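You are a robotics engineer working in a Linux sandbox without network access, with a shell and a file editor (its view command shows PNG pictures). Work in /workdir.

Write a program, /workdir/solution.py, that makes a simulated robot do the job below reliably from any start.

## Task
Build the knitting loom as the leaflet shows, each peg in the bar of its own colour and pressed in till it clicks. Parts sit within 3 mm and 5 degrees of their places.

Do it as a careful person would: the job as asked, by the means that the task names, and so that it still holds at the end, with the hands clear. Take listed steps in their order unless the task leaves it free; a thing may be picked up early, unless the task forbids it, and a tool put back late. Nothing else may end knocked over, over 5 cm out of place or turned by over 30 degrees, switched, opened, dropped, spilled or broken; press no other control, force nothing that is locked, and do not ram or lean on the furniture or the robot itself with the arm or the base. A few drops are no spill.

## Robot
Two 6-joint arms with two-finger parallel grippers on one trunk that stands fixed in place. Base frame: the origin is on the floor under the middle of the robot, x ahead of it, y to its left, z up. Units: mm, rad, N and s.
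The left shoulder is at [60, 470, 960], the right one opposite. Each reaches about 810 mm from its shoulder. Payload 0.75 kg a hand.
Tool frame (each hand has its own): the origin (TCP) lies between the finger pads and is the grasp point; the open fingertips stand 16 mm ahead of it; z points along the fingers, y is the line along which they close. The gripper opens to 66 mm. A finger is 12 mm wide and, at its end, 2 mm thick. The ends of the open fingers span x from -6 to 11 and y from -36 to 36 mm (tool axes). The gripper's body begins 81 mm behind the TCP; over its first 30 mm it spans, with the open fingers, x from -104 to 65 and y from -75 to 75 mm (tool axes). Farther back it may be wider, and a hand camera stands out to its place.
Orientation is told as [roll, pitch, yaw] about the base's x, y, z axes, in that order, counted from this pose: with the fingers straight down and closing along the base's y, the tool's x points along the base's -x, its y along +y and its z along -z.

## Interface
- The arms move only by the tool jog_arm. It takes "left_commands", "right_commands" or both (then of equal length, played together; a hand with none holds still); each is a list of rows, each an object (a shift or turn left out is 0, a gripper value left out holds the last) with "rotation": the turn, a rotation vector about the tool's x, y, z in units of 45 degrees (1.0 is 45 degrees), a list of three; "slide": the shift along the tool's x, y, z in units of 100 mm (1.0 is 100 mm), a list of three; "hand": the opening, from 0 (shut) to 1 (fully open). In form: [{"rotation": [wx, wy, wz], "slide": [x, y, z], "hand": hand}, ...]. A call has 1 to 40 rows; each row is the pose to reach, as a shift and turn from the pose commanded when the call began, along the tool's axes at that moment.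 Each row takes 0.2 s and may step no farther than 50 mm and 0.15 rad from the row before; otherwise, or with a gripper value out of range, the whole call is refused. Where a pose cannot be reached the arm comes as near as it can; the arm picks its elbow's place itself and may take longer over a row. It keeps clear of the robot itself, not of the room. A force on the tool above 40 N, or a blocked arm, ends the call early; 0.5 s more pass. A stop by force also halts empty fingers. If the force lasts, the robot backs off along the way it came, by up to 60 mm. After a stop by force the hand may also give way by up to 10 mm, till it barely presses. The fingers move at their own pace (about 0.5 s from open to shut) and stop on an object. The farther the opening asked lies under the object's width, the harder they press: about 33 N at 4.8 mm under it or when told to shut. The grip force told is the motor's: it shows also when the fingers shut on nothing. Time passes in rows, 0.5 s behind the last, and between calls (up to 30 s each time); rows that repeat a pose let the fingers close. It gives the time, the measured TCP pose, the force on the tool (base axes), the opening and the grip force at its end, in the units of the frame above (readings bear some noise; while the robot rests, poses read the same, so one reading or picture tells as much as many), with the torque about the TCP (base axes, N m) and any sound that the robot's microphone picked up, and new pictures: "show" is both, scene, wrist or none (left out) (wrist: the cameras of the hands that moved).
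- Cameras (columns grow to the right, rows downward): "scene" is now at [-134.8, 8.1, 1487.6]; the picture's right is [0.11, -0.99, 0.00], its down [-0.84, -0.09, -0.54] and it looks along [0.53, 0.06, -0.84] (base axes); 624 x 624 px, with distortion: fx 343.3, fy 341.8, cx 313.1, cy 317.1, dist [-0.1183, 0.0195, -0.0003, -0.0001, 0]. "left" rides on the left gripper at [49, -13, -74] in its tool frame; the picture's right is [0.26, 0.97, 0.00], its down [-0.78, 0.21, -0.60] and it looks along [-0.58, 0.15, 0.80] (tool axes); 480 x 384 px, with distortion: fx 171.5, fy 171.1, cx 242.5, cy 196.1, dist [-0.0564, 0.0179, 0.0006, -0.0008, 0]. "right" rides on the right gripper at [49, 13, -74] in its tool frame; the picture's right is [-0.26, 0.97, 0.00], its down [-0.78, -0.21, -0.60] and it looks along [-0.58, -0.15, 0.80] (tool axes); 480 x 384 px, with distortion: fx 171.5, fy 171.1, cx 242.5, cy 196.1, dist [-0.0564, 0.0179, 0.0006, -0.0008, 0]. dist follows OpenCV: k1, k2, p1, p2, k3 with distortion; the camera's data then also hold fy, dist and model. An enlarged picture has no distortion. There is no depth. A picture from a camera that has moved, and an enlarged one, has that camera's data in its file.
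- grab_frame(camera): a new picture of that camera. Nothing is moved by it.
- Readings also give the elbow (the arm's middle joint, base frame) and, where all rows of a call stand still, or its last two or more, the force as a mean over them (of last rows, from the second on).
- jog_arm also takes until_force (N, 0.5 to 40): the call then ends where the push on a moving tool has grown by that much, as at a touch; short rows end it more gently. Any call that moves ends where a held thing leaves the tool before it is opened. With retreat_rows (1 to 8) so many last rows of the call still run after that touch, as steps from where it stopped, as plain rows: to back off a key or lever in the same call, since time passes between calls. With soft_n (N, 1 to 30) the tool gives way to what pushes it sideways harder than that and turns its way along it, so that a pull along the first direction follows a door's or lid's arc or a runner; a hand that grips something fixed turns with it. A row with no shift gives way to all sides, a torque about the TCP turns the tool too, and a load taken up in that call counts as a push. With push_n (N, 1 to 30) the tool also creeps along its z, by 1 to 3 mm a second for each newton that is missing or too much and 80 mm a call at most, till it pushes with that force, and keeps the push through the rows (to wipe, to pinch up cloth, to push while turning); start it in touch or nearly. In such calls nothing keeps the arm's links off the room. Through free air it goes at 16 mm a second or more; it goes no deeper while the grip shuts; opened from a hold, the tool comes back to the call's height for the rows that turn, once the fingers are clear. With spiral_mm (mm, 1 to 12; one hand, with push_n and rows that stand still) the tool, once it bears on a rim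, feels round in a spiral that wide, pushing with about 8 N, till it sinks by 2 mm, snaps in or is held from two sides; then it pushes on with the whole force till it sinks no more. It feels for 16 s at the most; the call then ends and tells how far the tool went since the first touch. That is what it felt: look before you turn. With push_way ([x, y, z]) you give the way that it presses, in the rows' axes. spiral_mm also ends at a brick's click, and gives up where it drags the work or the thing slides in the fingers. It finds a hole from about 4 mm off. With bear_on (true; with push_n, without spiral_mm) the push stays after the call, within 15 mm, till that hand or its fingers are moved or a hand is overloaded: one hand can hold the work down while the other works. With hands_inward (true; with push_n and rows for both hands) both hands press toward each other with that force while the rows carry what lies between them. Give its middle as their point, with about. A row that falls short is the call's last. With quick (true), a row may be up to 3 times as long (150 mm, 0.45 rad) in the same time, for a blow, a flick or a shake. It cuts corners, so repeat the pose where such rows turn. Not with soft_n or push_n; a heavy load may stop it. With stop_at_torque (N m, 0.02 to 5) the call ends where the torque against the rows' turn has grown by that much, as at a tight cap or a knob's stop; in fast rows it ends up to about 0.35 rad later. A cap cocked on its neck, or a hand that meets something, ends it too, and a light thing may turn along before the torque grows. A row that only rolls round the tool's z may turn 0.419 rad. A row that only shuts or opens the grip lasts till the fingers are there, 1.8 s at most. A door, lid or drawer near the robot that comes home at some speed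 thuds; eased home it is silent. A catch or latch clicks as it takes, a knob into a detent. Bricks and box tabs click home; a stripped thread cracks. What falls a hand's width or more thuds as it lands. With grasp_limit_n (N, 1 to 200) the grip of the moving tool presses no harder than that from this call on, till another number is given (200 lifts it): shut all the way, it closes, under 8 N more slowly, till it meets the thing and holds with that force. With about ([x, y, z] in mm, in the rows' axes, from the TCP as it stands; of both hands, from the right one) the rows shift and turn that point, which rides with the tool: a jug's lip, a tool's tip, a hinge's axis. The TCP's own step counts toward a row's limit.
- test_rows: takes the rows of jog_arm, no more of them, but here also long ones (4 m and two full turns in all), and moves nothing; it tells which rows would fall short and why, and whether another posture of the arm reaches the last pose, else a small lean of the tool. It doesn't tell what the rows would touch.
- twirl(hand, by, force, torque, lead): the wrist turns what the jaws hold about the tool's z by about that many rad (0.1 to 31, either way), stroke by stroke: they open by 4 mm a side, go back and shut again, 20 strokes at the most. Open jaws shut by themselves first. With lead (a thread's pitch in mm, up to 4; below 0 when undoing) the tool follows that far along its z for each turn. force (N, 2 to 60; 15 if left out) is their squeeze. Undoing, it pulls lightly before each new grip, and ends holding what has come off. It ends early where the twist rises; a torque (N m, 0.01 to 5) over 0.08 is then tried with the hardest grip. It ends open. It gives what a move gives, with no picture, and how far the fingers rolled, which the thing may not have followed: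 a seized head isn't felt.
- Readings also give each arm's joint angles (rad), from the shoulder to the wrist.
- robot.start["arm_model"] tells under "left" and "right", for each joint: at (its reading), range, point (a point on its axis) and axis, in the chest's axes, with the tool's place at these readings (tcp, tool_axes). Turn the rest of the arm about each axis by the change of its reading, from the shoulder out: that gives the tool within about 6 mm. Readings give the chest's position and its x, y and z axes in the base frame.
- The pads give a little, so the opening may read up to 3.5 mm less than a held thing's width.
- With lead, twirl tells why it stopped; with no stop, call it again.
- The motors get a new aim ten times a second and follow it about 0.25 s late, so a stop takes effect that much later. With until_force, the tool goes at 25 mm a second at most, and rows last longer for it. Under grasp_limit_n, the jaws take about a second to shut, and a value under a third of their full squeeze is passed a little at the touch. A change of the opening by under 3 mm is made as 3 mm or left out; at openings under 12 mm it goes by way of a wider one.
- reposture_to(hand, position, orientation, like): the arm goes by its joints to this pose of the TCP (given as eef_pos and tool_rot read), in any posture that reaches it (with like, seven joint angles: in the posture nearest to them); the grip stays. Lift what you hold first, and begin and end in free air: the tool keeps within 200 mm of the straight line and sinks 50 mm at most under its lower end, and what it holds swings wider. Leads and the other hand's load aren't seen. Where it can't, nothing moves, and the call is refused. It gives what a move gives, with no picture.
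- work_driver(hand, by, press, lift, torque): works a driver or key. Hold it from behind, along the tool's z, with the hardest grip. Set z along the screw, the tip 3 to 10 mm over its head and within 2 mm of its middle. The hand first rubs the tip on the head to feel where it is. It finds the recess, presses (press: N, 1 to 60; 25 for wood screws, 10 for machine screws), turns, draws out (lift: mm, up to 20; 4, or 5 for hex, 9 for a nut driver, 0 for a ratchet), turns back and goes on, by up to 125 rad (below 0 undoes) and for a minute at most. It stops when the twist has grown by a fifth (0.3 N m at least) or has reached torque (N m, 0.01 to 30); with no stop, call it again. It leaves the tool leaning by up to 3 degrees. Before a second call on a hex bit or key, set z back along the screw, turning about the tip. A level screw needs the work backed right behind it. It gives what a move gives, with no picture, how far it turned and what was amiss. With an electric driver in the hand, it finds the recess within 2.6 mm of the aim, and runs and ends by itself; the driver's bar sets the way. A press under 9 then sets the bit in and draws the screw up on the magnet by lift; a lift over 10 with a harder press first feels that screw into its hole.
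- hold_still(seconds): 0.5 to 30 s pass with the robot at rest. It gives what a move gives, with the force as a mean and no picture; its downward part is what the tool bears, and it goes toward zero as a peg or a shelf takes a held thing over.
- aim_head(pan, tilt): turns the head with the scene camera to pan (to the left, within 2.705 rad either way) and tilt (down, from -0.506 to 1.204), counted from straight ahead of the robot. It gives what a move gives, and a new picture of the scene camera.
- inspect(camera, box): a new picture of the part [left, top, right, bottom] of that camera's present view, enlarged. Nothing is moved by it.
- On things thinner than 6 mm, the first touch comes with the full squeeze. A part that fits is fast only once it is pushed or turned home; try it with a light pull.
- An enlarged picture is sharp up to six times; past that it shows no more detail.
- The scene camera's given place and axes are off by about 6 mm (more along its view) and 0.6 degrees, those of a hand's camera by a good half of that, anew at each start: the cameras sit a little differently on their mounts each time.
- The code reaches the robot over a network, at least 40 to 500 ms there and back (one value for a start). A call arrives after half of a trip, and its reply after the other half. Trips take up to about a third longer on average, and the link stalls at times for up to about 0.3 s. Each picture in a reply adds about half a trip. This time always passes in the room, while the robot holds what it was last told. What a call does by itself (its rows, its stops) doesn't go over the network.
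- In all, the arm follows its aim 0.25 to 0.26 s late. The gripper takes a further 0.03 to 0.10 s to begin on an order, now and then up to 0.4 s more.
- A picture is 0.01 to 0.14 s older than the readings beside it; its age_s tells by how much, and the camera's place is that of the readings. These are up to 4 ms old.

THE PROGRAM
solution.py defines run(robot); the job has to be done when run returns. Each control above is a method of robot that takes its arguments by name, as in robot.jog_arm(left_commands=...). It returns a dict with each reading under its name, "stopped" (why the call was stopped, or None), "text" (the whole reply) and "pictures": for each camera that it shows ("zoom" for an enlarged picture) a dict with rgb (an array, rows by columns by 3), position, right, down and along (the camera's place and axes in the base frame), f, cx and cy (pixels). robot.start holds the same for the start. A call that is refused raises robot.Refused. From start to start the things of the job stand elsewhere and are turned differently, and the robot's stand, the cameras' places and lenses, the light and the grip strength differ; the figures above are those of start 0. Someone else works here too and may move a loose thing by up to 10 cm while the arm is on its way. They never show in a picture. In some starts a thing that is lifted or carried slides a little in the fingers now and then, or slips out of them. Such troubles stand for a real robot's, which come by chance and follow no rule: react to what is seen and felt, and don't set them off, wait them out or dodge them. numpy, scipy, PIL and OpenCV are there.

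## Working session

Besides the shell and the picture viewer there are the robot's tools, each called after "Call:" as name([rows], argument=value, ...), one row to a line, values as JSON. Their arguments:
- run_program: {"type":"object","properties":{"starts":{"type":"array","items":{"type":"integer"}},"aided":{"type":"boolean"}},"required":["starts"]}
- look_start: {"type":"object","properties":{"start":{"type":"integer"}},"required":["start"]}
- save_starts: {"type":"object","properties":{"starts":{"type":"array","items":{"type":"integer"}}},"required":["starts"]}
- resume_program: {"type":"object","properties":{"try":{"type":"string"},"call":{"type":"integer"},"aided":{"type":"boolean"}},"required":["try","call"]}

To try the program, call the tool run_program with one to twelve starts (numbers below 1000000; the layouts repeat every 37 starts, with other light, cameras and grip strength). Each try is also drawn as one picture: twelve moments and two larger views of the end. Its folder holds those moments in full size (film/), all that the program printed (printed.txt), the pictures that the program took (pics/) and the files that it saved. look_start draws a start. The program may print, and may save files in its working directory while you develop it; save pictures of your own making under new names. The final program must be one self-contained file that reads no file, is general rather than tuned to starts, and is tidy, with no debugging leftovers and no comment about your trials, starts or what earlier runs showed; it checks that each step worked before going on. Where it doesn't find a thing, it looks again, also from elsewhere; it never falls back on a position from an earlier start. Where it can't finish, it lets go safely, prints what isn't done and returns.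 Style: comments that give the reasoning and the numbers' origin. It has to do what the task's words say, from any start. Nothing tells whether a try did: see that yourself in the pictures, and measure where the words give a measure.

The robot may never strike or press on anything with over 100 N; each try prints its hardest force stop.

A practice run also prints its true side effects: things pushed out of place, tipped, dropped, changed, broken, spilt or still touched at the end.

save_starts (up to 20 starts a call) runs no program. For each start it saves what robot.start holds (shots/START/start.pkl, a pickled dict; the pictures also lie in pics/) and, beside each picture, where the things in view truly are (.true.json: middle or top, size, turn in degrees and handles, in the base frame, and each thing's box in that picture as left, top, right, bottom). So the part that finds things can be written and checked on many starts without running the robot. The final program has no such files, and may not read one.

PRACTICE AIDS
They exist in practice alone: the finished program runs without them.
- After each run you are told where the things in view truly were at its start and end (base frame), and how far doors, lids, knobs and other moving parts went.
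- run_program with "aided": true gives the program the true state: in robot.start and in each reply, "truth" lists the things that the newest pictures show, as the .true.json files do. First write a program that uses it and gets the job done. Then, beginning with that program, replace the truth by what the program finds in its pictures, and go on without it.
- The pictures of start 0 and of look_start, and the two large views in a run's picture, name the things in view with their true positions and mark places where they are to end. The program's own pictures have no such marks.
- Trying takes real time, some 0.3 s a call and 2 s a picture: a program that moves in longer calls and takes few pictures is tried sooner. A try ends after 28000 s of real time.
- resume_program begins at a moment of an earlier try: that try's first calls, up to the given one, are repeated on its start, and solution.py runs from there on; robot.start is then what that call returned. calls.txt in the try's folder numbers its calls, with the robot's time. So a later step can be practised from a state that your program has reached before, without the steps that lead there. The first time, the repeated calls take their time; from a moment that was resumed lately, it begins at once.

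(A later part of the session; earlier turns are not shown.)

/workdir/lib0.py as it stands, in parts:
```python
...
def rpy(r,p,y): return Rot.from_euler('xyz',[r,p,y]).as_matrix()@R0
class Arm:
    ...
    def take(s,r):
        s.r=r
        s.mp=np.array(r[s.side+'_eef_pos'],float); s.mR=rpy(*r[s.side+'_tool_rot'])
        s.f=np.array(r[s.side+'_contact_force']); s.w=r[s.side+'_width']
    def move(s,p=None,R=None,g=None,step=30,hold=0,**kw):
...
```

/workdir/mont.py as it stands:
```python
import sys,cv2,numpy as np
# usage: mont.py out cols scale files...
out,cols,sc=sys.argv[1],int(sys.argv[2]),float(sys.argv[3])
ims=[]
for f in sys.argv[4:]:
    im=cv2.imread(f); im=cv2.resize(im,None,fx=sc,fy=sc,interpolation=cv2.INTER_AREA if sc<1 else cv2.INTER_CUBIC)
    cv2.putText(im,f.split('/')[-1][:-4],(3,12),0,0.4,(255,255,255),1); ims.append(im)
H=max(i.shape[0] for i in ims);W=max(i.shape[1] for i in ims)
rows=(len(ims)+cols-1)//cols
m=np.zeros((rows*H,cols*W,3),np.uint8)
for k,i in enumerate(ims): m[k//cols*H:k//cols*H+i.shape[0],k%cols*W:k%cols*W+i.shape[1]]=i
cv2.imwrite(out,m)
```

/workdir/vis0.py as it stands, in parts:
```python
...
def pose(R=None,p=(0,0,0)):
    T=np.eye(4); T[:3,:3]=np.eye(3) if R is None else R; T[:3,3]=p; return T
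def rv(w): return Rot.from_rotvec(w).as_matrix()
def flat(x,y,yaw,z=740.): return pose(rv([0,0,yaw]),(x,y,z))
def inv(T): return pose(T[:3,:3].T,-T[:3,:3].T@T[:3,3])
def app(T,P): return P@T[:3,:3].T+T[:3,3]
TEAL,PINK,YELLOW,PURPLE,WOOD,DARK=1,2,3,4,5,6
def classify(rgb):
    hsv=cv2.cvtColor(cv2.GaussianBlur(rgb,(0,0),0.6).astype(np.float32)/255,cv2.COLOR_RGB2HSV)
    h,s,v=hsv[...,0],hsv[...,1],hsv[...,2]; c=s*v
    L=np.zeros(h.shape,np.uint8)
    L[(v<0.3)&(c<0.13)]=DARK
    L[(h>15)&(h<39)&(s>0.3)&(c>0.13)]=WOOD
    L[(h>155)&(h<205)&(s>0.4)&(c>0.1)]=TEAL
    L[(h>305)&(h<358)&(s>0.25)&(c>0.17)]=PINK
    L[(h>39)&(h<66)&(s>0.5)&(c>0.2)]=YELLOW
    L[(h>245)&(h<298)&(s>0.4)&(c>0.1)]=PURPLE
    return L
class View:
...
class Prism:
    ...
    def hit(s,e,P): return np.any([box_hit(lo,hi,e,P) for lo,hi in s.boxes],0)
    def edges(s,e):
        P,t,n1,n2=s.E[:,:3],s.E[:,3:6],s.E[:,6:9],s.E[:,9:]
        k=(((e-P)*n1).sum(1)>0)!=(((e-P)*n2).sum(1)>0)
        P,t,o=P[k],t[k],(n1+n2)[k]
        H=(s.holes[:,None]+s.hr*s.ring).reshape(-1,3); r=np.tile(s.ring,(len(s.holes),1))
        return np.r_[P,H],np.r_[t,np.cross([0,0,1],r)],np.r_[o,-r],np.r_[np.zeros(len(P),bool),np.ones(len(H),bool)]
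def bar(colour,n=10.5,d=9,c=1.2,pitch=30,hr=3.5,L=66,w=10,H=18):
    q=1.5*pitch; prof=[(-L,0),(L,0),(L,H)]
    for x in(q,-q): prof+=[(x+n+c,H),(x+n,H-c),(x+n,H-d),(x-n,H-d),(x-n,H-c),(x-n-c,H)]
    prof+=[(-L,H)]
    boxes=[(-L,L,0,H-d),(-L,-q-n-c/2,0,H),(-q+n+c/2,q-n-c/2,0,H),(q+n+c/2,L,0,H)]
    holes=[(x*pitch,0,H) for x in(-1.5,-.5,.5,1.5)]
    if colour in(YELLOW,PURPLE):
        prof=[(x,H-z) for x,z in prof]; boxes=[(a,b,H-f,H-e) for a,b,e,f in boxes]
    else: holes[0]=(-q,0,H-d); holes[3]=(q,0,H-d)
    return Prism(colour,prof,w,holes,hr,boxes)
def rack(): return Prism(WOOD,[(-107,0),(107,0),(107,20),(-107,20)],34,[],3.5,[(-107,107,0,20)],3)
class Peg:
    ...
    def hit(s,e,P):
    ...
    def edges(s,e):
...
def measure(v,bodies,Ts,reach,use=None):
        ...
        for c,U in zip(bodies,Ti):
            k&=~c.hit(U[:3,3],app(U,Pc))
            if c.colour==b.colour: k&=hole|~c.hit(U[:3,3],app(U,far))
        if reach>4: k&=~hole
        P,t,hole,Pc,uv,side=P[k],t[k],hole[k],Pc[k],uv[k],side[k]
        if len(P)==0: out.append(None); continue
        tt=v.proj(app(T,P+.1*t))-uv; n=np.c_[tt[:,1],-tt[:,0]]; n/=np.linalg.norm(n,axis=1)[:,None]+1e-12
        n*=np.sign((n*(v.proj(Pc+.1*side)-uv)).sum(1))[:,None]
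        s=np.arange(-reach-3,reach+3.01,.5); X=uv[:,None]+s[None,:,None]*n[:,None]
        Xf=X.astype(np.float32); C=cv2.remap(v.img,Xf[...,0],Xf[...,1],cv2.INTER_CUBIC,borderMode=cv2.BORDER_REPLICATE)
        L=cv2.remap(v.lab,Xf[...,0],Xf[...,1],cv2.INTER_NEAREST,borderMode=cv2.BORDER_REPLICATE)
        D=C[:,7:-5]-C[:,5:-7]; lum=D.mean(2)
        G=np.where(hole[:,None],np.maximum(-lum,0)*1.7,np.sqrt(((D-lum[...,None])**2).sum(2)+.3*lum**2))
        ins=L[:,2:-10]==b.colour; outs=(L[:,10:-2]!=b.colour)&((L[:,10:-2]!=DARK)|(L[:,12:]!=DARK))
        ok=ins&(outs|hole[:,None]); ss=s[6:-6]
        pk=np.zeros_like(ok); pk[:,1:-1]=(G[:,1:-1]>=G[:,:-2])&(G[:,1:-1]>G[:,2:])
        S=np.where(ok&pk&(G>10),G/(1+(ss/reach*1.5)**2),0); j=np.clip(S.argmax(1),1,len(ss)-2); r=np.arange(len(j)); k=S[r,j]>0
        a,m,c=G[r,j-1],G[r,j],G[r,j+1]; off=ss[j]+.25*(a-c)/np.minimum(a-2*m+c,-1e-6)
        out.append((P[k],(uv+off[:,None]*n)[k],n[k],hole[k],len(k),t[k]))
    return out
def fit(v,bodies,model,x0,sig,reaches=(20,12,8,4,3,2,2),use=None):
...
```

View /workdir/m.png

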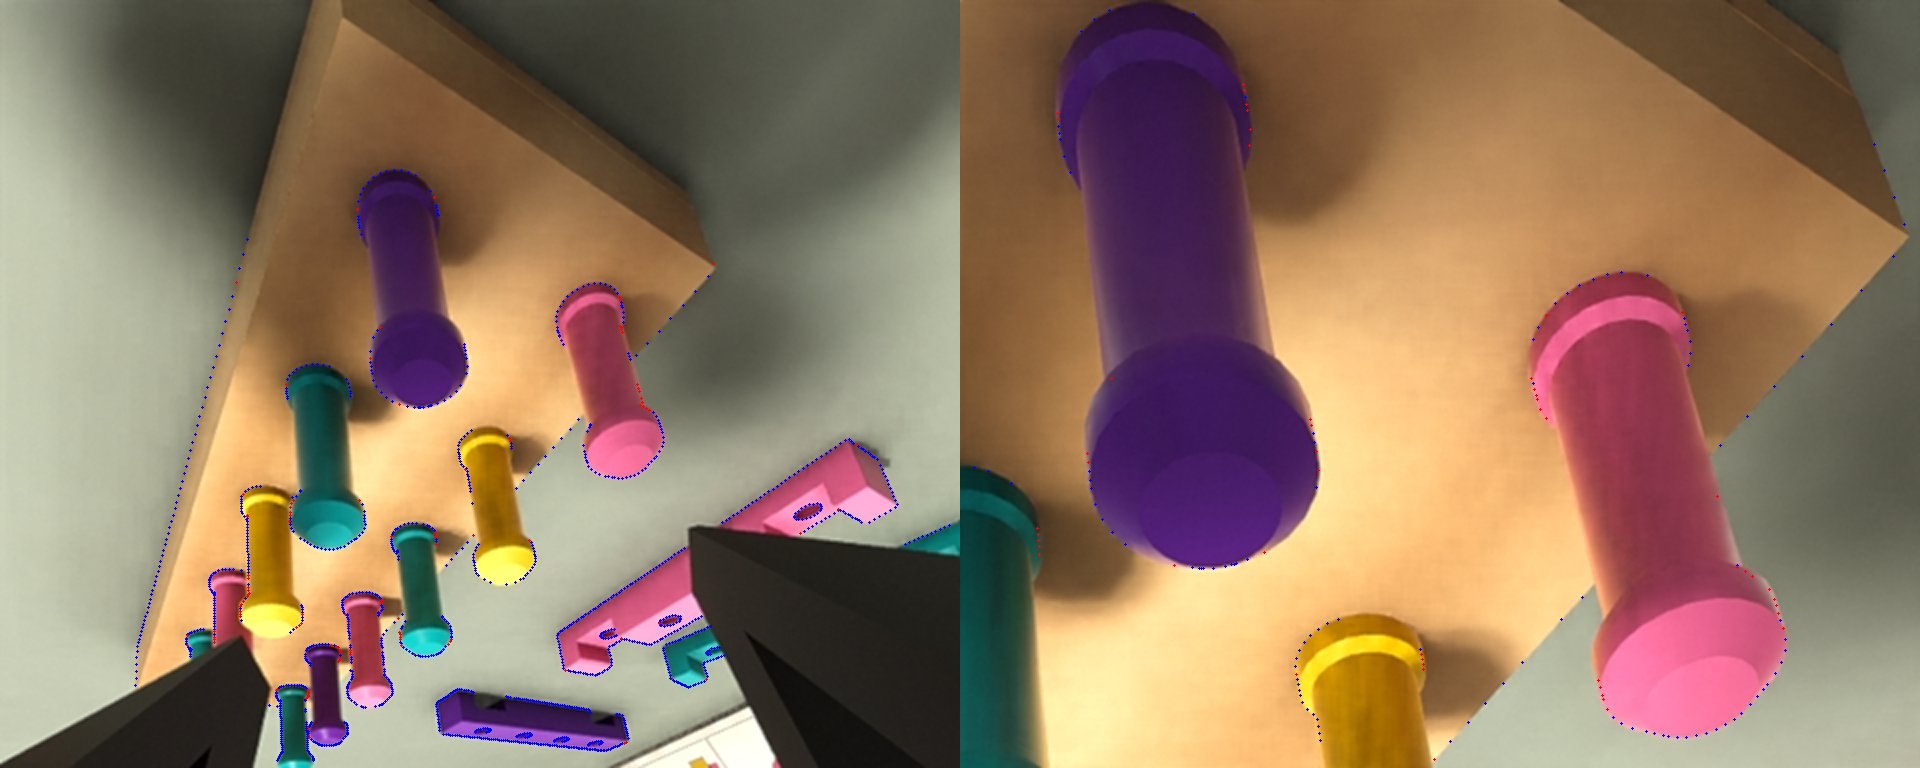

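```bash
cd /workdir; cat > t3.py <<'E'
from vis0 import *
import pickle
np.set_printoptions(suppress=True,precision=2,linewidth=200)
D=pickle.load(open('t1.pkl','rb')); v=View(D[14][1])
print(v.rgb[130,180:190].T,v.lab[130,180:190]); print(v.rgb[130,215:226].T,v.lab[130,215:226])
print(v.rgb[180,280:290].T,v.lab[180,280:290])
p=Peg(PINK,[(14,6),(16,6),(17,5),(41,5),(42.5,6.5),(45,6.5),(47.5,4)])
e=np.array([80,10,100.]); P,t,o,h=p.edges(e); k=(P[:,2]>20)&(P[:,2]<23); print(P[k],p.hit(e,P[k]),o[k])
E
python3 t3.py
```

```text
[[117 117 115 116 119 115 101  89  82  77]
 [ 80  80  79  79  80  75  61  51  45  41]
 [ 48  48  49  56  72  86  85  83  80  78]] [5 5 5 5 0 0 0 0 0 0]
[[ 75  81  90 103 113 109 109 108 111 113 112]
 [ 38  43  51  63  74  74  75  75  77  79  78]
 [ 68  68  70  72  70  56  50  47  48  50  48]] [0 0 0 0 0 5 5 5 5 5 5]
[[219 217 217 220 225 225 205 183 173 168]
 [160 159 159 160 160 151 121  93  80  74]
 [ 99  98  98 101 107 109  94  80  76  78]] [5 5 5 5 5 5 0 0 0 0]
[[ 0.93 -4.91 20.6 ]
 [ 0.93 -4.91 21.4 ]
 [ 0.93 -4.91 22.2 ]
 [-0.31  4.99 20.6 ]
 [-0.31  4.99 21.4 ]
 [-0.31  4.99 22.2 ]] [False False False False False False] [[ 0.19 -0.98  0.  ]
 [ 0.19 -0.98  0.  ]
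 [ 0.19 -0.98  0.  ]
 [-0.06  1.    0.  ]
 [-0.06  1.    0.  ]
 [-0.06  1.    0.  ]]
```

```bash
cd /workdir
sed -i "s/        print(s.side,'cmd'.*/        if not getattr(s,'quiet',0): print(s.side[0],'cmd',p.round(1),'err',(s.mp-p).round(1),'rot',np.degrees(Rot.from_matrix(s.mR@R.T).as_rotvec()).round(1),'F',s.f,'w',s.w,r['stopped'] or '')/" lib0.py
cat lib0.py > solution.py; cat >> solution.py <<'E'
LOG=[]
def run(robot):
    L=Arm(robot,'left'); R=Arm(robot,'right'); L.quiet=R.quiet=1
    th=robot.start['truth']; 
    def shot(A,tag):
        r=robot.grab_frame(camera=A.side); LOG.append((tag,{**A.r,'pictures':r['pictures'],'cmd':(A.p,A.R)}))
    L.move([230,330,1130]); R.move([230,-330,1130])
    r=robot.grab_frame(camera='scene'); LOG.append(('S',r))
    L.move([400,120,1000],rpy(0,0,0))
    L.move([400,120,880],rpy(0,0,0)); shot(L,'L')
    L.move([450,90,840],rpy(0,0,-np.pi/2)); shot(L,'L')
    L.move([560,90,840],rpy(0,-0.4,-0.6)); shot(L,'L')
    L.move([400,120,1000],rpy(0,0,0))
    L.move([230,330,1130])
    R.move([400,-100,900],rpy(0,-0.6,0.8)); shot(R,'R')
    R.move([450,60,830],rpy(0,-0.6,0.9)); shot(R,'R')
    R.move([450,60,850]);R.move([480,-60,850]); shot(R,'R')
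    p=R.p.copy()
    for d in [(0,0,-10),(0,0,0),(2,0,0),(2,0,0),(2,0,0),(-2,0,0),(-2,0,0),(-2,0,0),(-2,0,0),(0,2,0),(0,2,0),(0,2,0),(0,-2,0),(0,-2,0),(0,-2,0),(0,0,2),(0,0,2),(0,0,2),(0,0,2),(0,0,-2),(0,0,-2),(0,0,-2),(0,0,-2)]:
        p=p+d; R.move(p); shot(R,'r')
    for i in range(3):
        R.take(robot.hold_still(seconds=2)); shot(R,'h')
    pickle.dump(LOG,open('log.pkl','wb'))
E
```

```text
(no output)
```

Call:
run_program(starts=[1,2], aided=true)

```text
start 1: the program ran to its end; ended at 70 s after 71 calls; force stops 0; side effects: none; picture: runs/008_start1/film.png
truly, at the start (base frame, mm): loom bar middle [419.0, 169.0, 749.0], turned 27.0 degrees; loom bar middle [469.0, 56.0, 749.0], turned 9.0 degrees; loom bar middle [305.0, 89.0, 749.0], turned 101.0 degrees; loom bar middle [575.0, 41.0, 749.0], turned 86.0 degrees; loom peg middle [370.0, -88.0, 770.0], turned 91.0 degrees; loom peg middle [478.0, -85.0, 770.0], turned 91.0 degrees; loom peg middle [333.0, -51.0, 770.0], turned 91.0 degrees; loom peg middle [441.0, -48.0, 770.0], turned 91.0 degrees; loom peg middle [405.0, -49.0, 770.0], turned 91.0 degrees; loom peg middle [513.0, -46.0, 770.0], turned 91.0 degrees; loom peg middle [442.0, -86.0, 770.0], turned 91.0 degrees; loom peg middle [514.0, -84.0, 770.0], turned 91.0 degrees; loom peg middle [369.0, -50.0, 770.0], turned 91.0 degrees; loom peg middle [406.0, -87.0, 770.0], turned 91.0 degrees; loom peg middle [477.0, -47.0, 770.0], turned 91.0 degrees; loom peg middle [334.0, -89.0, 770.0], turned 91.0 degrees
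truly, at the end (base frame, mm): loom bar middle [419.0, 169.0, 749.0], turned 27.0 degrees; loom bar middle [469.0, 56.0, 749.0], turned 9.0 degrees; loom bar middle [305.0, 89.0, 749.0], turned 101.0 degrees; loom bar middle [575.0, 41.0, 749.0], turned 86.0 degrees; loom peg middle [370.0, -88.0, 770.0], turned 91.0 degrees; loom peg middle [478.0, -85.0, 770.0], turned 91.0 degrees; loom peg middle [333.0, -51.0, 770.0], turned 91.0 degrees; loom peg middle [441.0, -48.0, 770.0], turned 91.0 degrees; loom peg middle [405.0, -49.0, 770.0], turned 91.0 degrees; loom peg middle [513.0, -46.0, 770.0], turned 91.0 degrees; loom peg middle [442.0, -86.0, 770.0], turned 91.0 degrees; loom peg middle [514.0, -84.0, 770.0], turned 91.0 degrees; loom peg middle [369.0, -50.0, 770.0], turned 91.0 degrees; loom peg middle [406.0, -87.0, 770.0], turned 91.0 degrees; loom peg middle [477.0, -47.0, 770.0], turned 91.0 degrees; loom peg middle [334.0, -89.0, 770.0], turned 91.0 degrees

start 2: the program ran to its end; ended at 59 s after 71 calls; force stops 0; side effects: none; picture: runs/008_start2/film.png
truly, at the start (base frame, mm): loom bar middle [425.0, 167.0, 749.0], turned 6.0 degrees; loom bar middle [479.0, 81.0, 749.0], turned -3.0 degrees; loom bar middle [357.0, 63.0, 749.0], turned 91.0 degrees; loom bar middle [615.0, 146.0, 749.0], turned 123.0 degrees; loom peg middle [447.0, -72.0, 770.0], turned 72.0 degrees; loom peg middle [550.0, -105.0, 770.0], turned 72.0 degrees; loom peg middle [425.0, -25.0, 770.0], turned 72.0 degrees; loom peg middle [528.0, -58.0, 770.0], turned 72.0 degrees; loom peg middle [493.0, -47.0, 770.0], turned 72.0 degrees; loom peg middle [596.0, -80.0, 770.0], turned 72.0 degrees; loom peg middle [516.0, -94.0, 770.0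], turned 72.0 degrees; loom peg middle [584.0, -117.0, 770.0], turned 72.0 degrees; loom peg middle [459.0, -36.0, 770.0], turned 72.0 degrees; loom peg middle [482.0, -83.0, 770.0], turned 72.0 degrees; loom peg middle [562.0, -69.0, 770.0], turned 72.0 degrees; loom peg middle [413.0, -61.0, 770.0], turned 72.0 degrees
truly, at the end (base frame, mm): loom bar middle [425.0, 167.0, 749.0], turned 6.0 degrees; loom bar middle [479.0, 81.0, 749.0], turned -3.0 degrees; loom bar middle [357.0, 63.0, 749.0], turned 91.0 degrees; loom bar middle [615.0, 146.0, 749.0], turned 123.0 degrees; loom peg middle [447.0, -72.0, 770.0], turned 72.0 degrees; loom peg middle [550.0, -105.0, 770.0], turned 72.0 degrees; loom peg middle [425.0, -25.0, 770.0], turned 72.0 degrees; loom peg middle [528.0, -58.0, 770.0], turned 72.0 degrees; loom peg middle [493.0, -47.0, 770.0], turned 72.0 degrees; loom peg middle [596.0, -80.0, 770.0], turned 72.0 degrees; loom peg middle [516.0, -94.0, 770.0], turned 72.0 degrees; loom peg middle [584.0, -117.0, 770.0], turned 72.0 degrees; loom peg middle [459.0, -36.0, 770.0], turned 72.0 degrees; loom peg middle [482.0, -83.0, 770.0], turned 72.0 degrees; loom peg middle [562.0, -69.0, 770.0], turned 72.0 degrees; loom peg middle [413.0, -61.0, 770.0], turned 72.0 degrees
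```

```bash
cd /workdir; python3 - <<'E'
import re
s=open('vis0.py').read()
s=s.replace("s=np.arange(-reach-3,reach+3.01,.5)","s=np.arange(-reach-5,reach+5.01,.5)")
s=s.replace("D=C[:,7:-5]-C[:,5:-7]","D=C[:,11:-9]-C[:,9:-11]")
s=s.replace("ins=L[:,2:-10]==b.colour; outs=(L[:,10:-2]!=b.colour)&((L[:,10:-2]!=DARK)|(L[:,12:]!=DARK))",
"own=L==b.colour; ins=own[:,7:-13]|own[:,4:-16]|own[:,:-20]; outs=~own[:,14:-6]&((L[:,14:-6]!=DARK)|(L[:,16:-4]!=DARK))")
s=s.replace("ss=s[6:-6]","ss=s[10:-10]").replace("c=1.2,pitch=30,hr=3.5","c=1.,pitch=30,hr=4.15")
s=s.replace("(h>305)&(h<358)","((h>312)|(h<3))").replace("(h>245)&(h<298)","(h>245)&(h<305)")
open('vis0.py','w').write(s)
E
python3 t2.py | sed -n 6p
cat > t4.py <<'E'
from vis0 import *
import pickle,sys,json
np.set_printoptions(suppress=True,precision=2,linewidth=170)
L=pickle.load(open(sys.argv[1]+'/log.pkl','rb')); st=int(sys.argv[1].split('start')[1])
th=json.load(open(f'shots/{st}/pics/000_scene.true.json'))['things']
b=[t for t in th if t['name']=='loom bar']; pg=[t for t in th if t['name']=='loom peg']
W0=[(t['centre'][0],t['centre'][1],t['yaw']) for t in b]+[(*np.mean([t['centre'][:2] for t in pg],0),pg[0]['yaw']-90)]
W0=np.array(W0,float)
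cols=[TEAL,PINK,YELLOW,PURPLE]
PP=[(14,6),(16.3,6),(17.3,5),(41,5),(42.3,6.5),(45,6.5),(47.4,4)]
pc=[PINK,YELLOW,TEAL,PINK,PURPLE,TEAL, PURPLE,TEAL,YELLOW,PINK,TEAL,PINK]
bodies=[bar(c) for c in cols]+[rack()]+[Peg(c,PP) for c in pc]
Ws=[flat(x,y,np.radians(a)) for x,y,a in W0]
Ws+=[Ws[4]@pose(None,(36*(i%6-2.5),19 if i<6 else -19,6)) for i in range(12)]
from lib0 import rpy
for tag,r in L[1:]:
    (cam,p),=r['pictures'].items(); v=View(p); side='left' if tag[0]=='L' else 'right'
    x0=np.zeros(6) if tag in 'LR' else x
    tcp=np.array(r[side+'_eef_pos'])
    def camT(x): return pose(None,tcp+x[:3])@pose(rv(x[3:]))@pose(None,-tcp)@v.T
    def model(x):
        U=inv(camT(x)); return [U@W for W in Ws]
    x,res,M,sd=fit(v,bodies,model,x0,[10]*3+[.06]*3,(20,16,12,8,4,3,2,2) if tag in 'LR' else (6,3,2,2))
    print(tag,r['cmd'][0],'read',tcp-r['cmd'][0],'true-read',x[:3],np.degrees(x[3:]),len(res),np.median(abs(res)).round(2),'F',r[side+'_contact_force'])
E
python3 t4.py runs/008_start1;python3 t4.py runs/008_start2 | head -16
```

```text
0.161 {'n': 10.5, 'd': 9.14, 'c': 0.98, 'pitch': 30.02, 'hr': 4.12, 'L': 65.87, 'w': 9.89, 'H': 17.61, 'rc': 5.92, 'zc': 16.52, 'zc2': 17.76, 'rs': 4.75, 'zh0': 39.4, 'zh1': 42.05, 'rh': 6.41, 'zh2': 44.93, 'zt': 47.33, 'rt': 4.03, 'px': 36.05, 'py': 19.01}
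L [400. 120. 880.] read [ 1.2 -1.2  9.7] true-read [-1.36 -4.05  3.33] [-1.5  -0.04  2.68] 1658 0.3 F [2.2, -1.3, 3.4]
L [450.  90. 840.] read [-1.   0.1  2.6] true-read [-3.21 -0.01  3.37] [-1.57  0.37  2.75] 1710 0.2 F [-10.8, 9.4, 0.1]
L [560.  90. 840.] read [-3.6  0.1  1.6] true-read [-2.02 -1.33  2.8 ] [-2.61  0.77  2.23] 751 0.21 F [-12.0, 9.6, -0.3]
R [ 400. -100.  900.] read [-3.8 -2.8  3.1] true-read [-0.35  1.88 -0.43] [-0.77  0.25 -0.62] 2352 0.26 F [-4.3, -6.1, 0.7]
R [450.  60. 830.] read [ 0.6 -2.4  0.5] true-read [-0.79  1.27 -1.55] [-0.81 -0.02 -0.79] 724 0.39 F [-7.5, -11.1, 1.8]
R [480. -60. 850.] read [ -4.   -0.6 -16.2] true-read [-0.9   1.17 -0.96] [-0.71  0.36 -0.48] 1421 0.28 F [9.1, 7.9, -2.8]
r [480. -60. 840.] read [-2.1  0.5 -4.7] true-read [-1.07  1.52 -1.12] [-0.67  0.36 -0.46] 1426 0.28 F [4.7, 4.2, -0.3]
r [480. -60. 840.] read [-2.1  0.4 -4.8] true-read [-1.13  1.62 -1.2 ] [-0.65  0.35 -0.44] 1444 0.3 F [4.3, 4.0, 0.4]
r [482. -60. 840.] read [-3.  -0.9 -4.9] true-read [-0.76  1.23 -0.92] [-0.68  0.34 -0.46] 1463 0.29 F [-3.6, -2.1, -0.7]
r [484. -60. 840.] read [-2.7 -0.9 -2.9] true-read [-0.84  1.59 -1.19] [-0.66  0.34 -0.46] 1457 0.28 F [-6.2, -4.6, 0.0]
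r [486. -60. 840.] read [-2.  -0.7 -0.1] true-read [-0.74  1.5  -1.01] [-0.64  0.35 -0.45] 1450 0.3 F [-6.7, -5.6, 0.3]
r [484. -60. 840.] read [ 0.1 -0.6  0. ] true-read [-0.81  1.52 -1.03] [-0.64  0.34 -0.46] 1420 0.29 F [-0.5, -1.0, 0.6]
r [482. -60. 840.] read [ 2.  -0.7 -0.1] true-read [-0.77  1.53 -1.04] [-0.63  0.36 -0.45] 1439 0.29 F [2.7, 1.7, 1.0]
r [480. -60. 840.] read [ 1.7 -1.1 -2.7] true-read [-1.05  1.75 -1.12] [-0.66  0.36 -0.46] 1458 0.29 F [4.9, 4.4, 0.0]
r [478. -60. 840.] read [ 0.8 -0.8 -5.4] true-read [-0.89  1.35 -0.93] [-0.69  0.36 -0.45] 1445 0.27 F [5.3, 4.9, -0.8]
r [478. -58. 840.] read [ 0.1 -2.5 -5.8] true-read [-0.78  1.44 -0.95] [-0.71  0.36 -0.47] 1468 0.28 F [-1.7, -2.7, -1.3]
r [478. -56. 840.] read [-0.3 -2.8 -4.4] true-read [-0.79  1.21 -0.99] [-0.68  0.36 -0.47] 1448 0.29 F [-4.3, -5.4, -0.6]
r [478. -54. 840.] read [-0.1 -2.  -1.7] true-read [-0.87  1.4  -1.04] [-0.66  0.34 -0.45] 1431 0.28 F [-6.0, -5.8, -0.4]
r [478. -56. 840.] read [ 0.   0.3 -1.5] true-read [-0.81  1.4  -1.05] [-0.65  0.35 -0.44] 1449 0.29 F [-2.7, -2.1, 0.2]
r [478. -58. 840.] read [-0.4  2.4 -1.7] true-read [-0.93  1.45 -1.07] [-0.66  0.33 -0.46] 1437 0.28 F [4.0, 3.8, 0.2]
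r [478. -60. 840.] read [-0.9  1.4 -4.6] true-read [-0.94  1.55 -0.85] [-0.7   0.36 -0.46] 1466 0.28 F [4.7, 5.3, -0.3]
r [478. -60. 842.] read [-0.8  1.  -6.7] true-read [-0.93  1.52 -0.85] [-0.69  0.35 -0.47] 1456 0.29 F [2.1, 2.9, -1.5]
r [478. -60. 844.] read [-0.7  0.9 -8.8] true-read [-1.1   1.67 -0.89] [-0.69  0.35 -0.47] 1445 0.3 F [4.3, 3.0, -2.4]
r [478. -60. 846.] read [ -1.7   0.2 -11.2] true-read [-1.24  1.36 -1.06] [-0.66  0.33 -0.48] 1413 0.29 F [1.1, 0.2, -3.4]
r [478. -60. 848.] read [ -1.7   0.  -13. ] true-read [-1.14  1.44 -1.07] [-0.68  0.37 -0.49] 1419 0.29 F [4.5, 4.3, -3.3]
r [478. -60. 846.] read [ -1.7  -0.1 -10.9] true-read [-1.11  1.4  -1.04] [-0.69  0.36 -0.49] 1421 0.31 F [2.2, 2.7, -2.4]
r [478. -60. 844.] read [-1.6 -0.2 -8.7] true-read [-1.18  1.38 -1.01] [-0.67  0.34 -0.48] 1437 0.28 F [2.5, 2.8, -0.3]
r [478. -60. 842.] read [-0.8  0.4 -6.2] true-read [-1.04  1.58 -0.97] [-0.67  0.35 -0.45] 1456 0.29 F [5.4, 5.4, -0.1]
r [478. -60. 840.] read [-0.5  0.6 -3.9] true-read [-1.03  1.33 -0.92] [-0.66  0.36 -0.46] 1439 0.29 F [1.9, 2.5, 0.2]
h [478. -60. 840.] read [-0.5  0.4 -4.1] true-read [-0.98  1.36 -0.98] [-0.68  0.38 -0.46] 1444 0.29 F [2.0, 1.0, 1.3]
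h [478. -60. 840.] read [-0.4  0.2 -4.2] true-read [-0.95  1.32 -1.04] [-0.66  0.36 -0.45] 1451 0.29 F [1.6, 1.3, 0.3]
h [478. -60. 840.] read [-0.4  0.1 -4.3] true-read [-1.05  1.4  -0.98] [-0.66  0.36 -0.46] 1443 0.27 F [0.8, 1.4, -0.8]
L [400. 120. 880.] read [ 3.2 -1.6  9.5] true-read [-2.22 -2.6   3.49] [ 1.66 -3.11 -5.8 ] 1607 0.22 F [2.1, -1.7, 2.8]
L [450.  90. 840.] read [-1.1  0.1  2.9] true-read [1.05 0.86 3.22] [ 1.91 -2.87 -5.54] 1891 0.22 F [-10.8, 11.7, -0.3]
L [560.  90. 840.] read [-3.3  0.1  2.1] true-read [-5.76 -3.05  2.85] [ 3.2  -3.6  -5.45] 808 0.21 F [-12.7, 9.6, 0.7]
R [ 400. -100.  900.] read [-2.4 -3.2  2.3] true-read [ 0.3  -0.23 -0.58] [-1.52  0.13  1.76] 2510 0.29 F [-6.3, -5.0, 1.5]
R [450.  60. 830.] read [ 2.6 -2.6  3.9] true-read [0.12 0.06 0.19] [-1.52 -0.2   1.33] 661 0.25 F [-9.6, -12.9, 0.2]
R [480. -60. 850.] read [ -1.7  -0.2 -15.1] true-read [-1.56  0.99 -0.97] [-1.35  0.3   1.9 ] 2035 0.29 F [9.1, 8.4, -3.0]
r [480. -60. 840.] read [-0.6  0.5 -5.1] true-read [-1.43  1.18 -1.04] [-1.37  0.29  1.92] 2017 0.31 F [7.5, 7.0, -0.3]
r [480. -60. 840.] read [-0.6  0.4 -5.2] true-read [-1.46  1.15 -1.05] [-1.37  0.29  1.93] 2027 0.3 F [5.7, 6.0, -0.9]
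r [482. -60. 840.] read [-2.6  0.3 -5.2] true-read [-1.46  1.17 -1.08] [-1.37  0.28  1.93] 2046 0.29 F [-1.3, -0.4, -0.9]
r [484. -60. 840.] read [-3.3 -1.  -4.9] true-read [-1.55  1.37 -0.99] [-1.34  0.29  1.93] 1997 0.3 F [-5.7, -5.2, -1.5]
r [486. -60. 840.] read [-2.5 -0.6 -2.2] true-read [-1.7   1.24 -0.92] [-1.38  0.29  1.94] 1971 0.29 F [-7.8, -6.4, -0.1]
r [484. -60. 840.] read [-0.2 -0.4 -1.9] true-read [-1.72  1.28 -0.92] [-1.37  0.28  1.93] 1999 0.3 F [-4.5, -3.0, -0.4]
r [482. -60. 840.] read [ 1.8 -0.3 -1.9] true-read [-1.73  1.27 -0.94] [-1.37  0.29  1.94] 2022 0.3 F [5.6, 4.7, -0.6]
r [480. -60. 840.] read [ 0.8 -0.3 -4.3] true-read [-1.46  1.08 -1.08] [-1.35  0.29  1.91] 1959 0.29 F [6.9, 5.7, 0.5]
r [478. -60. 840.] read [ 0.7 -0.8 -7.2] true-read [-1.5   1.09 -1.17] [-1.36  0.29  1.94] 1941 0.3 F [7.1, 5.3, -0.6]
r [478. -58. 840.] read [-0.6 -1.9 -7. ] true-read [-1.44  1.34 -1.17] [-1.34  0.29  1.91] 2000 0.29 F [3.1, 1.1, -0.9]
```

```bash
cd /workdir; cat > kin0.py <<'E'
import numpy as np
from vis0 import pose,rv,inv,app,Rot
from lib0 import rpy
J6=[0,1,3,4,5,6]
class Kin:
    def __init__(s,start,side):
        m=start['arm_model'][side]; C=pose(np.array(start['chest axes']).T,start['chest position'])
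        s.at=np.array(m['at'])[J6]; s.pt=app(C,np.array(m['point'])[J6]); a=np.array(m['axis'])[J6]; s.ax=a/np.linalg.norm(a,axis=1)[:,None]
        u,_,vt=np.linalg.svd(np.array(m['tool_axes']).T); s.T0=C@pose(u@vt,m['tcp']); s.rng=np.array(m['range'])[J6]
    def fk(s,q,jac=False):
        T=np.eye(4); P=[];A=[]
        for p,a,d in zip(s.pt,s.ax,np.array(q)-s.at):
            P.append(app(T,p));A.append(T[:3,:3]@a); R=rv(a*d); T=T@pose(R,p-R@p)
        T=T@s.T0
        if not jac: return T
        A=np.array(A); return T,np.r_[np.cross(A,T[:3,3]-np.array(P)).T,A.T]
    def ik(s,T,q):
        q=np.array(q,float)
        for i in range(30):
            U,J=s.fk(q,True); e=np.r_[T[:3,3]-U[:3,3],Rot.from_matrix(T[:3,:3]@U[:3,:3].T).as_rotvec()]
            W=np.r_[1,1,1,200,200,200]; J=J*W[:,None]; e=e*W
            d=np.linalg.solve(J.T@J+.5*np.eye(6),J.T@e); q+=d*min(1,.3/max(abs(d).max(),1e-9))
            if abs(d).max()<1e-6: break
        return q
E
cat > t5.py <<'E'
from kin0 import *
import pickle,sys
np.set_printoptions(suppress=True,precision=1,linewidth=170,sign=' ')
L=pickle.load(open(sys.argv[1]+'/log.pkl','rb')); st=int(sys.argv[1].split('start')[1])
S=pickle.load(open(f'shots/{st}/start.pkl','rb')); K={s:Kin(S,s) for s in('left','right')}
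qp=None
for tag,r in L[1:]:
    side='left' if tag[0]=='L' else 'right'; k=K[side]; q=np.array(r[side+'_joint angles'])[J6]
    Tm=pose(rpy(*r[side+'_tool_rot']),r[side+'_eef_pos']); qm=k.ik(Tm,q); qc=k.ik(pose(r['cmd'][1],r['cmd'][0]),q)
    T,J=k.fk(qm,True); tau=J.T@np.r_[np.array(r[side+'_contact_force'])/1000,r[side+'_ft_torque']]
    if qp is None: qp=qm
    f=lambda a,n=6:''.join(f'{x:{n}.1f}' for x in a)
    print(tag,'qm-q',f((qm-q)*1e3,5),'| dq',f(np.clip((qm-qp)*1e3,-99,99)),'| c-m',f((qc-qm)*1e3),'| tau',''.join(f'{x:6.2f}' for x in tau)); qp=qm
E
python3 t5.py runs/008_start1; python3 t5.py runs/008_start2 | head -12
```

```text
L qm-q   0.0  0.4 -1.6 -0.2  1.3  0.5 | dq    0.0   0.0   0.0   0.0   0.0   0.0 | c-m    0.6  13.5  11.0  -1.3 -13.2  -1.0 | tau  -0.29 -1.61 -1.48 -0.11 -0.27 -0.04
L qm-q   1.1 -0.7 -0.1  0.2  0.3 -0.7 | dq  -27.0  99.0 -99.0   1.3  57.1 -99.0 | c-m    0.2   7.0  -4.2  -3.7  -2.1  -2.6 | tau   0.44  1.54  3.96  0.14  2.77 -0.00
L qm-q   0.6 -2.0  2.6 -0.3 -2.0 -1.1 | dq  -99.0  42.7 -25.3 -17.5 -99.0  99.0 | c-m    0.1   8.7  -8.8 -14.6  -8.2  13.2 | tau  -0.22  2.28  4.60 -0.04  3.13  0.00
R qm-q  -0.4  0.4  0.2  1.4  0.6 -3.5 | dq   99.0 -99.0  99.0 -38.2 -99.0  23.6 | c-m   -1.9  17.1 -11.9  -1.2 -10.2  -2.0 | tau  -0.49  0.30  2.43 -0.08  1.39 -0.01
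R qm-q   0.9  0.3 -3.1  0.9  1.6  0.1 | dq   99.0  99.0 -99.0  -2.6  99.0   6.6 | c-m    1.1   5.3  -7.4  10.3  -1.4 -14.3 | tau  -0.37  0.52  3.01 -0.08  1.99 -0.04
R qm-q   0.5 -0.2  1.2  2.4 -2.2 -2.4 | dq  -99.0 -99.0  99.0  99.0 -99.0 -99.0 | c-m   -4.0 -27.5  -0.5   0.5   0.8  -3.9 | tau  -0.37  0.33 -2.78 -0.01 -1.52 -0.05
r qm-q  -0.8 -1.0  0.1  3.0 -1.4 -2.8 | dq   -1.3  -1.9   5.9  14.6 -22.2 -12.4 | c-m   -2.7  -7.6  -0.7  -2.8  -0.1  -3.9 | tau  -0.10 -0.39 -1.76 -0.01 -0.79 -0.05
r qm-q  -1.0 -1.1 -1.5  2.4  0.2 -3.4 | dq   -0.2  -0.0   0.4   0.4  -0.4  -0.5 | c-m   -2.5  -7.6  -1.1  -3.2   0.3  -3.4 | tau  -0.06 -0.73 -1.85  0.04 -0.77 -0.01
r qm-q  -0.9 -1.2 -0.9 -0.9 -0.2  1.6 | dq   -3.0  -0.1   0.7   0.8  -0.4  -4.1 | c-m   -2.4  -3.3  -9.7  -2.1   4.8  -3.1 | tau   0.57  0.84  1.53 -0.04  0.70 -0.04
r qm-q   0.0 -1.0 -0.9 -2.3 -0.1  2.2 | dq   -3.0   0.2  -7.1   0.5   4.1  -2.4 | c-m   -2.2   0.7 -10.6  -0.8   4.9  -4.3 | tau   0.59  0.73  2.32 -0.07  1.08 -0.05
r qm-q  -0.7 -1.1 -1.1  0.5  2.9 -1.2 | dq   -3.8  -0.1  -9.1   3.8   6.0  -7.4 | c-m   -1.2   5.0  -9.4  -2.8   3.2  -0.5 | tau   0.36  0.64  2.51 -0.11  1.18 -0.05
r qm-q  -0.8 -1.1 -1.0  1.4 -0.1 -2.1 | dq   -0.0  -0.0   0.1   0.9  -1.0  -0.9 | c-m    1.6   0.8  -1.6  -5.5  -0.0   3.9 | tau  -0.23 -0.24  0.11  0.01  0.08  0.03
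r qm-q  -0.7 -1.1 -1.1  0.1  2.8  0.8 | dq    0.1   0.0  -0.1  -1.3   0.9   2.9 | c-m    4.3  -3.4   6.5  -6.0  -5.2   4.7 | tau  -0.34 -0.82 -1.25  0.04 -0.49  0.02
r qm-q   1.6 -1.0 -1.7 -4.5  0.4  5.8 | dq    3.3   0.1   8.3  -5.6  -5.4   7.0 | c-m    3.9  -7.7   6.1  -2.4  -3.9   1.4 | tau  -0.11 -0.61 -1.98  0.07 -0.89  0.01
r qm-q  -0.9 -0.4 -0.4  2.2  0.9 -3.3 | dq    3.5   0.6   8.3   4.6  -5.5  -2.1 | c-m    3.3 -12.4   5.6  -8.9  -2.5   7.4 | tau  -0.11 -0.19 -1.86  0.09 -0.86  0.04
r qm-q   0.3 -0.2 -1.1 -0.8  1.4 -0.3 | dq    2.2   0.2   0.3  -8.0   0.5  10.0 | c-m    4.2  -8.8  -1.9  -6.8  -0.2   5.6 | tau  -0.47  1.11  1.46 -0.08  0.57  0.03
r qm-q  -0.2 -0.9 -1.4 -1.3  2.5  0.8 | dq    3.5  -0.8  -3.2  -7.4   1.1  10.1 | c-m    3.7  -4.2  -6.0  -5.2   1.5   3.7 | tau  -0.54  1.02  2.30 -0.09  0.97  0.05
r qm-q   1.2 -1.5  0.2 -3.5  0.3  4.6 | dq    4.4  -0.6  -7.4  -9.2   1.9  11.9 | c-m    2.4   0.3  -5.9  -1.7   2.5  -0.1 | tau  -0.01  1.03  2.67 -0.04  1.19  0.05
r qm-q   1.0 -1.0 -1.6 -1.2 -0.1  0.9 | dq   -0.1   0.5  -1.8   2.3   1.6  -3.8 | c-m   -0.5  -4.1   3.2   1.8  -2.0  -4.4 | tau   0.25  0.15  0.90 -0.06  0.40 -0.06
r qm-q   1.3 -1.2 -0.4 -1.8 -0.8  1.8 | dq    0.3  -0.2   1.1   2.4  -0.7  -2.0 | c-m   -3.9  -7.8   9.4   5.1  -4.1 -10.5 | tau  -0.02 -0.70 -1.80  0.00 -0.84 -0.05
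r qm-q  -0.5 -1.1 -0.2  3.1 -1.3 -3.0 | dq   -4.8   0.1   9.2  13.9  -2.5 -15.8 | c-m   -2.1 -11.7   7.4  -2.9  -4.3  -2.9 | tau   0.35 -0.47 -1.99  0.05 -0.87 -0.05
r qm-q  -1.2 -1.0 -1.0  2.0  1.3 -2.5 | dq   -0.7   0.1  -0.7  -1.1   2.6   0.5 | c-m   -1.5 -15.5   7.1  -4.2  -2.3  -0.8 | tau   0.36  0.40 -0.66  0.04 -0.43 -0.02
r qm-q  -0.6  1.1 -0.6 -1.2  0.2  2.7 | dq    0.5   0.0   0.3  -5.2  -1.1   5.2 | c-m   -2.0 -19.2   5.7  -1.3   3.4  -3.5 | tau  -0.57  0.55 -1.07 -0.01 -0.85  0.03
r qm-q  -0.5 -0.2  1.2 -2.5 -0.2  2.3 | dq    0.1  -1.3   1.8  -1.3   4.6  -0.4 | c-m   -2.1 -21.5   2.8  -2.3   3.5  -0.6 | tau  -0.46  1.65  0.69  0.01 -0.05  0.09
r qm-q   1.3 -0.5 -0.0 -2.5  1.1  4.1 | dq   -0.2  -0.2  -1.2  -2.0   3.4   1.8 | c-m   -1.9 -24.9   2.8  -2.5   4.7   0.1 | tau  -0.10  0.98 -1.05  0.08 -0.86  0.05
r qm-q   1.2 -0.8 -1.7 -2.3  1.2  3.8 | dq   -0.2  -0.4   0.3   0.2   0.1  -0.3 | c-m   -1.8 -20.9   3.7  -0.4   0.0  -2.1 | tau   0.25  0.92 -0.33  0.00 -0.35 -0.04
r qm-q   0.4  0.4 -0.1  0.7 -1.1  0.1 | dq   -0.8  -0.8   1.6   5.0  -2.3  -3.7 | c-m   -1.0 -16.5   3.2  -3.2  -2.4  -0.9 | tau   0.22 -0.03 -0.88  0.03 -0.31 -0.03
r qm-q   0.1  0.9 -0.9  1.6 -0.7 -1.8 | dq   -0.2   0.5  -0.8   2.8  -4.6  -2.0 | c-m   -0.8 -13.4   5.1  -3.7  -2.4  -1.5 | tau   0.11 -0.61 -2.21  0.06 -0.95 -0.03
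r qm-q  -0.1  0.8 -1.1  0.4  1.7 -0.6 | dq   -0.2  -0.1  -0.2   1.8  -1.6  -1.8 | c-m   -0.5  -9.7   6.3  -3.1  -5.3  -2.3 | tau   0.32 -0.23 -0.83  0.05 -0.24 -0.02
h qm-q  -0.2  0.5 -0.3  0.8  1.1 -0.5 | dq   -0.1  -0.3   1.8   0.4  -2.6   0.2 | c-m   -0.4  -9.3   4.4  -3.6  -2.7  -2.4 | tau  -0.37 -0.81 -0.96 -0.05 -0.30 -0.02
h qm-q  -0.7  0.5  0.1  1.6  0.8 -1.6 | dq   -0.5   0.0   0.4   0.8  -0.3  -1.1 | c-m    0.0  -9.4   4.1  -4.4  -2.4  -1.3 | tau  -0.08 -0.27 -0.63 -0.00 -0.21 -0.01
h qm-q  -0.8  0.5  0.5  2.0  0.5 -2.1 | dq   -0.2  -0.0   0.4   0.4  -0.4  -0.5 | c-m    0.2  -9.3   3.7  -4.8  -2.1  -0.8 | tau   0.29  0.41 -0.09 -0.02 -0.02 -0.04
L qm-q  -0.5 -0.2 -0.9  0.5  0.2  0.4 | dq    0.0   0.0   0.0   0.0   0.0   0.0 | c-m    2.3   9.5  17.1   0.2 -12.5   0.3 | tau  -0.14 -1.33 -1.37  0.01 -0.31 -0.01
L qm-q  -0.8  1.4 -0.5  0.9  1.8 -1.7 | dq  -25.3  99.0 -99.0   3.4  62.6 -99.0 | c-m    0.3   5.9  -1.1  -4.4  -6.3  -5.3 | tau  -0.49  1.79  4.37 -0.13  2.94  0.04
L qm-q  -0.6  0.8 -2.4 -1.0  2.4  0.9 | dq  -99.0  43.3 -27.9 -21.9 -99.0  99.0 | c-m   -0.5   7.0  -3.1 -10.9 -14.3   8.4 | tau   0.07  1.71  4.37  0.11  3.16  0.02
R qm-q   0.9  0.8  0.3 -2.0 -1.0  0.5 | dq   99.0 -99.0  99.0 -36.0 -99.0  17.6 | c-m    0.5  13.6  -9.3   0.4 -10.4  -1.6 | tau   0.59 -0.01  2.36  0.11  1.41  0.01
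R qm-q  -1.1  1.4 -2.9 -1.9  2.1  0.6 | dq   99.0  99.0 -99.0   0.1  99.0  -1.9 | c-m    3.9   8.1  -1.9   9.2  -6.6  -5.1 | tau   0.02  1.68  4.15  0.02  2.41 -0.03
R qm-q  -0.3 -1.5  0.9 -1.6 -0.5  1.7 | dq  -99.0 -99.0  99.0  99.0 -99.0 -99.0 | c-m   -1.6 -32.2  14.4   5.0 -13.5  -6.9 | tau  -0.15  0.45 -2.78  0.02 -1.53 -0.04
r qm-q  -0.6  0.0 -1.8  0.4  3.8 -0.6 | dq   -1.3  -0.4   7.3  16.0 -20.7 -16.3 | c-m   -0.3 -13.7  12.8   0.4 -15.9  -3.0 | tau  -0.10 -0.87 -3.04  0.07 -1.43 -0.02
r qm-q  -0.4 -0.8  1.6  1.3 -0.9  0.1 | dq    0.1  -0.9   3.4   0.9  -5.7   0.7 | c-m   -0.4 -12.8   9.4  -0.5 -10.2  -3.8 | tau   0.23 -0.27 -2.17  0.09 -1.01 -0.01
r qm-q  -0.6 -1.0 -0.1  1.6 -1.1 -0.3 | dq   -0.2  -0.2   0.4   0.3  -0.1  -0.4 | c-m   -3.1  -8.4   1.1   1.1  -5.9  -7.1 | tau   0.37  0.67  0.71 -0.00  0.30 -0.02
r qm-q  -0.1  0.6  1.5  0.5 -0.9  0.4 | dq   -3.5  -0.4  -0.4   1.9   1.2  -6.3 | c-m   -2.4  -3.8  -6.4   0.9  -2.9  -4.5 | tau   0.10  1.65  2.90 -0.14  1.23 -0.02
r qm-q   0.2  0.7 -0.4 -4.8  0.7  3.1 | dq   -2.8   0.2  -8.9  -1.3   3.6  -0.3 | c-m   -2.5   0.2  -5.6   4.0  -2.3  -7.7 | tau   0.46  1.06  3.10 -0.08  1.46 -0.03
r qm-q   0.0  0.9 -0.5 -4.2  0.7  2.6 | dq   -0.2   0.2  -1.1   0.6  -0.0  -0.6 | c-m    0.5  -4.2   3.6   1.7  -6.5  -3.6 | tau   0.55  0.85  1.86  0.01  0.92  0.01
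```

```bash
cd /workdir; cat > cat0.sh <<'E'
# usage: cat0.sh main.py  -> solution.py
( cat lib0.py vis0.py; grep -v '^from vis0\|^from lib0' kin0.py; cat $1 ) > solution.py
E
cat > e1.py <<'E'
LOG=[]
def run(robot):
    R=Arm(robot,'right'); R.quiet=1; k=Kin(robot.start,'right')
    R.move([360,-60,900],rpy(0,-0.6,0.95))
    R.move([380,20,840],rpy(0,-0.6,0.95))
    def T(): return pose(R.mR,R.mp)
    q=k.ik(T(),np.array(R.r['right_joint angles'])[J6]); c0=k.ik(pose(R.R,R.p),q)
    amp=np.array([1,3,1.5,1.5,1.5,1.5])*1e-3
    seq=list(range(0,8))+list(range(8,-18,-1))+list(range(-18,6))
    for s in seq:
        c=c0+amp*s*np.array([1,1,-1,1,1,1]); U=k.fk(c); R.move(U[:3,3],U[:3,:3]); q=k.ik(T(),q)
        LOG.append((c,q,R.f,np.array(R.r['right_ft_torque']),R.r['clock']))
    pickle.dump(LOG,open('log.pkl','wb'))
E
sh cat0.sh e1.py
```

```text
(no output)
```

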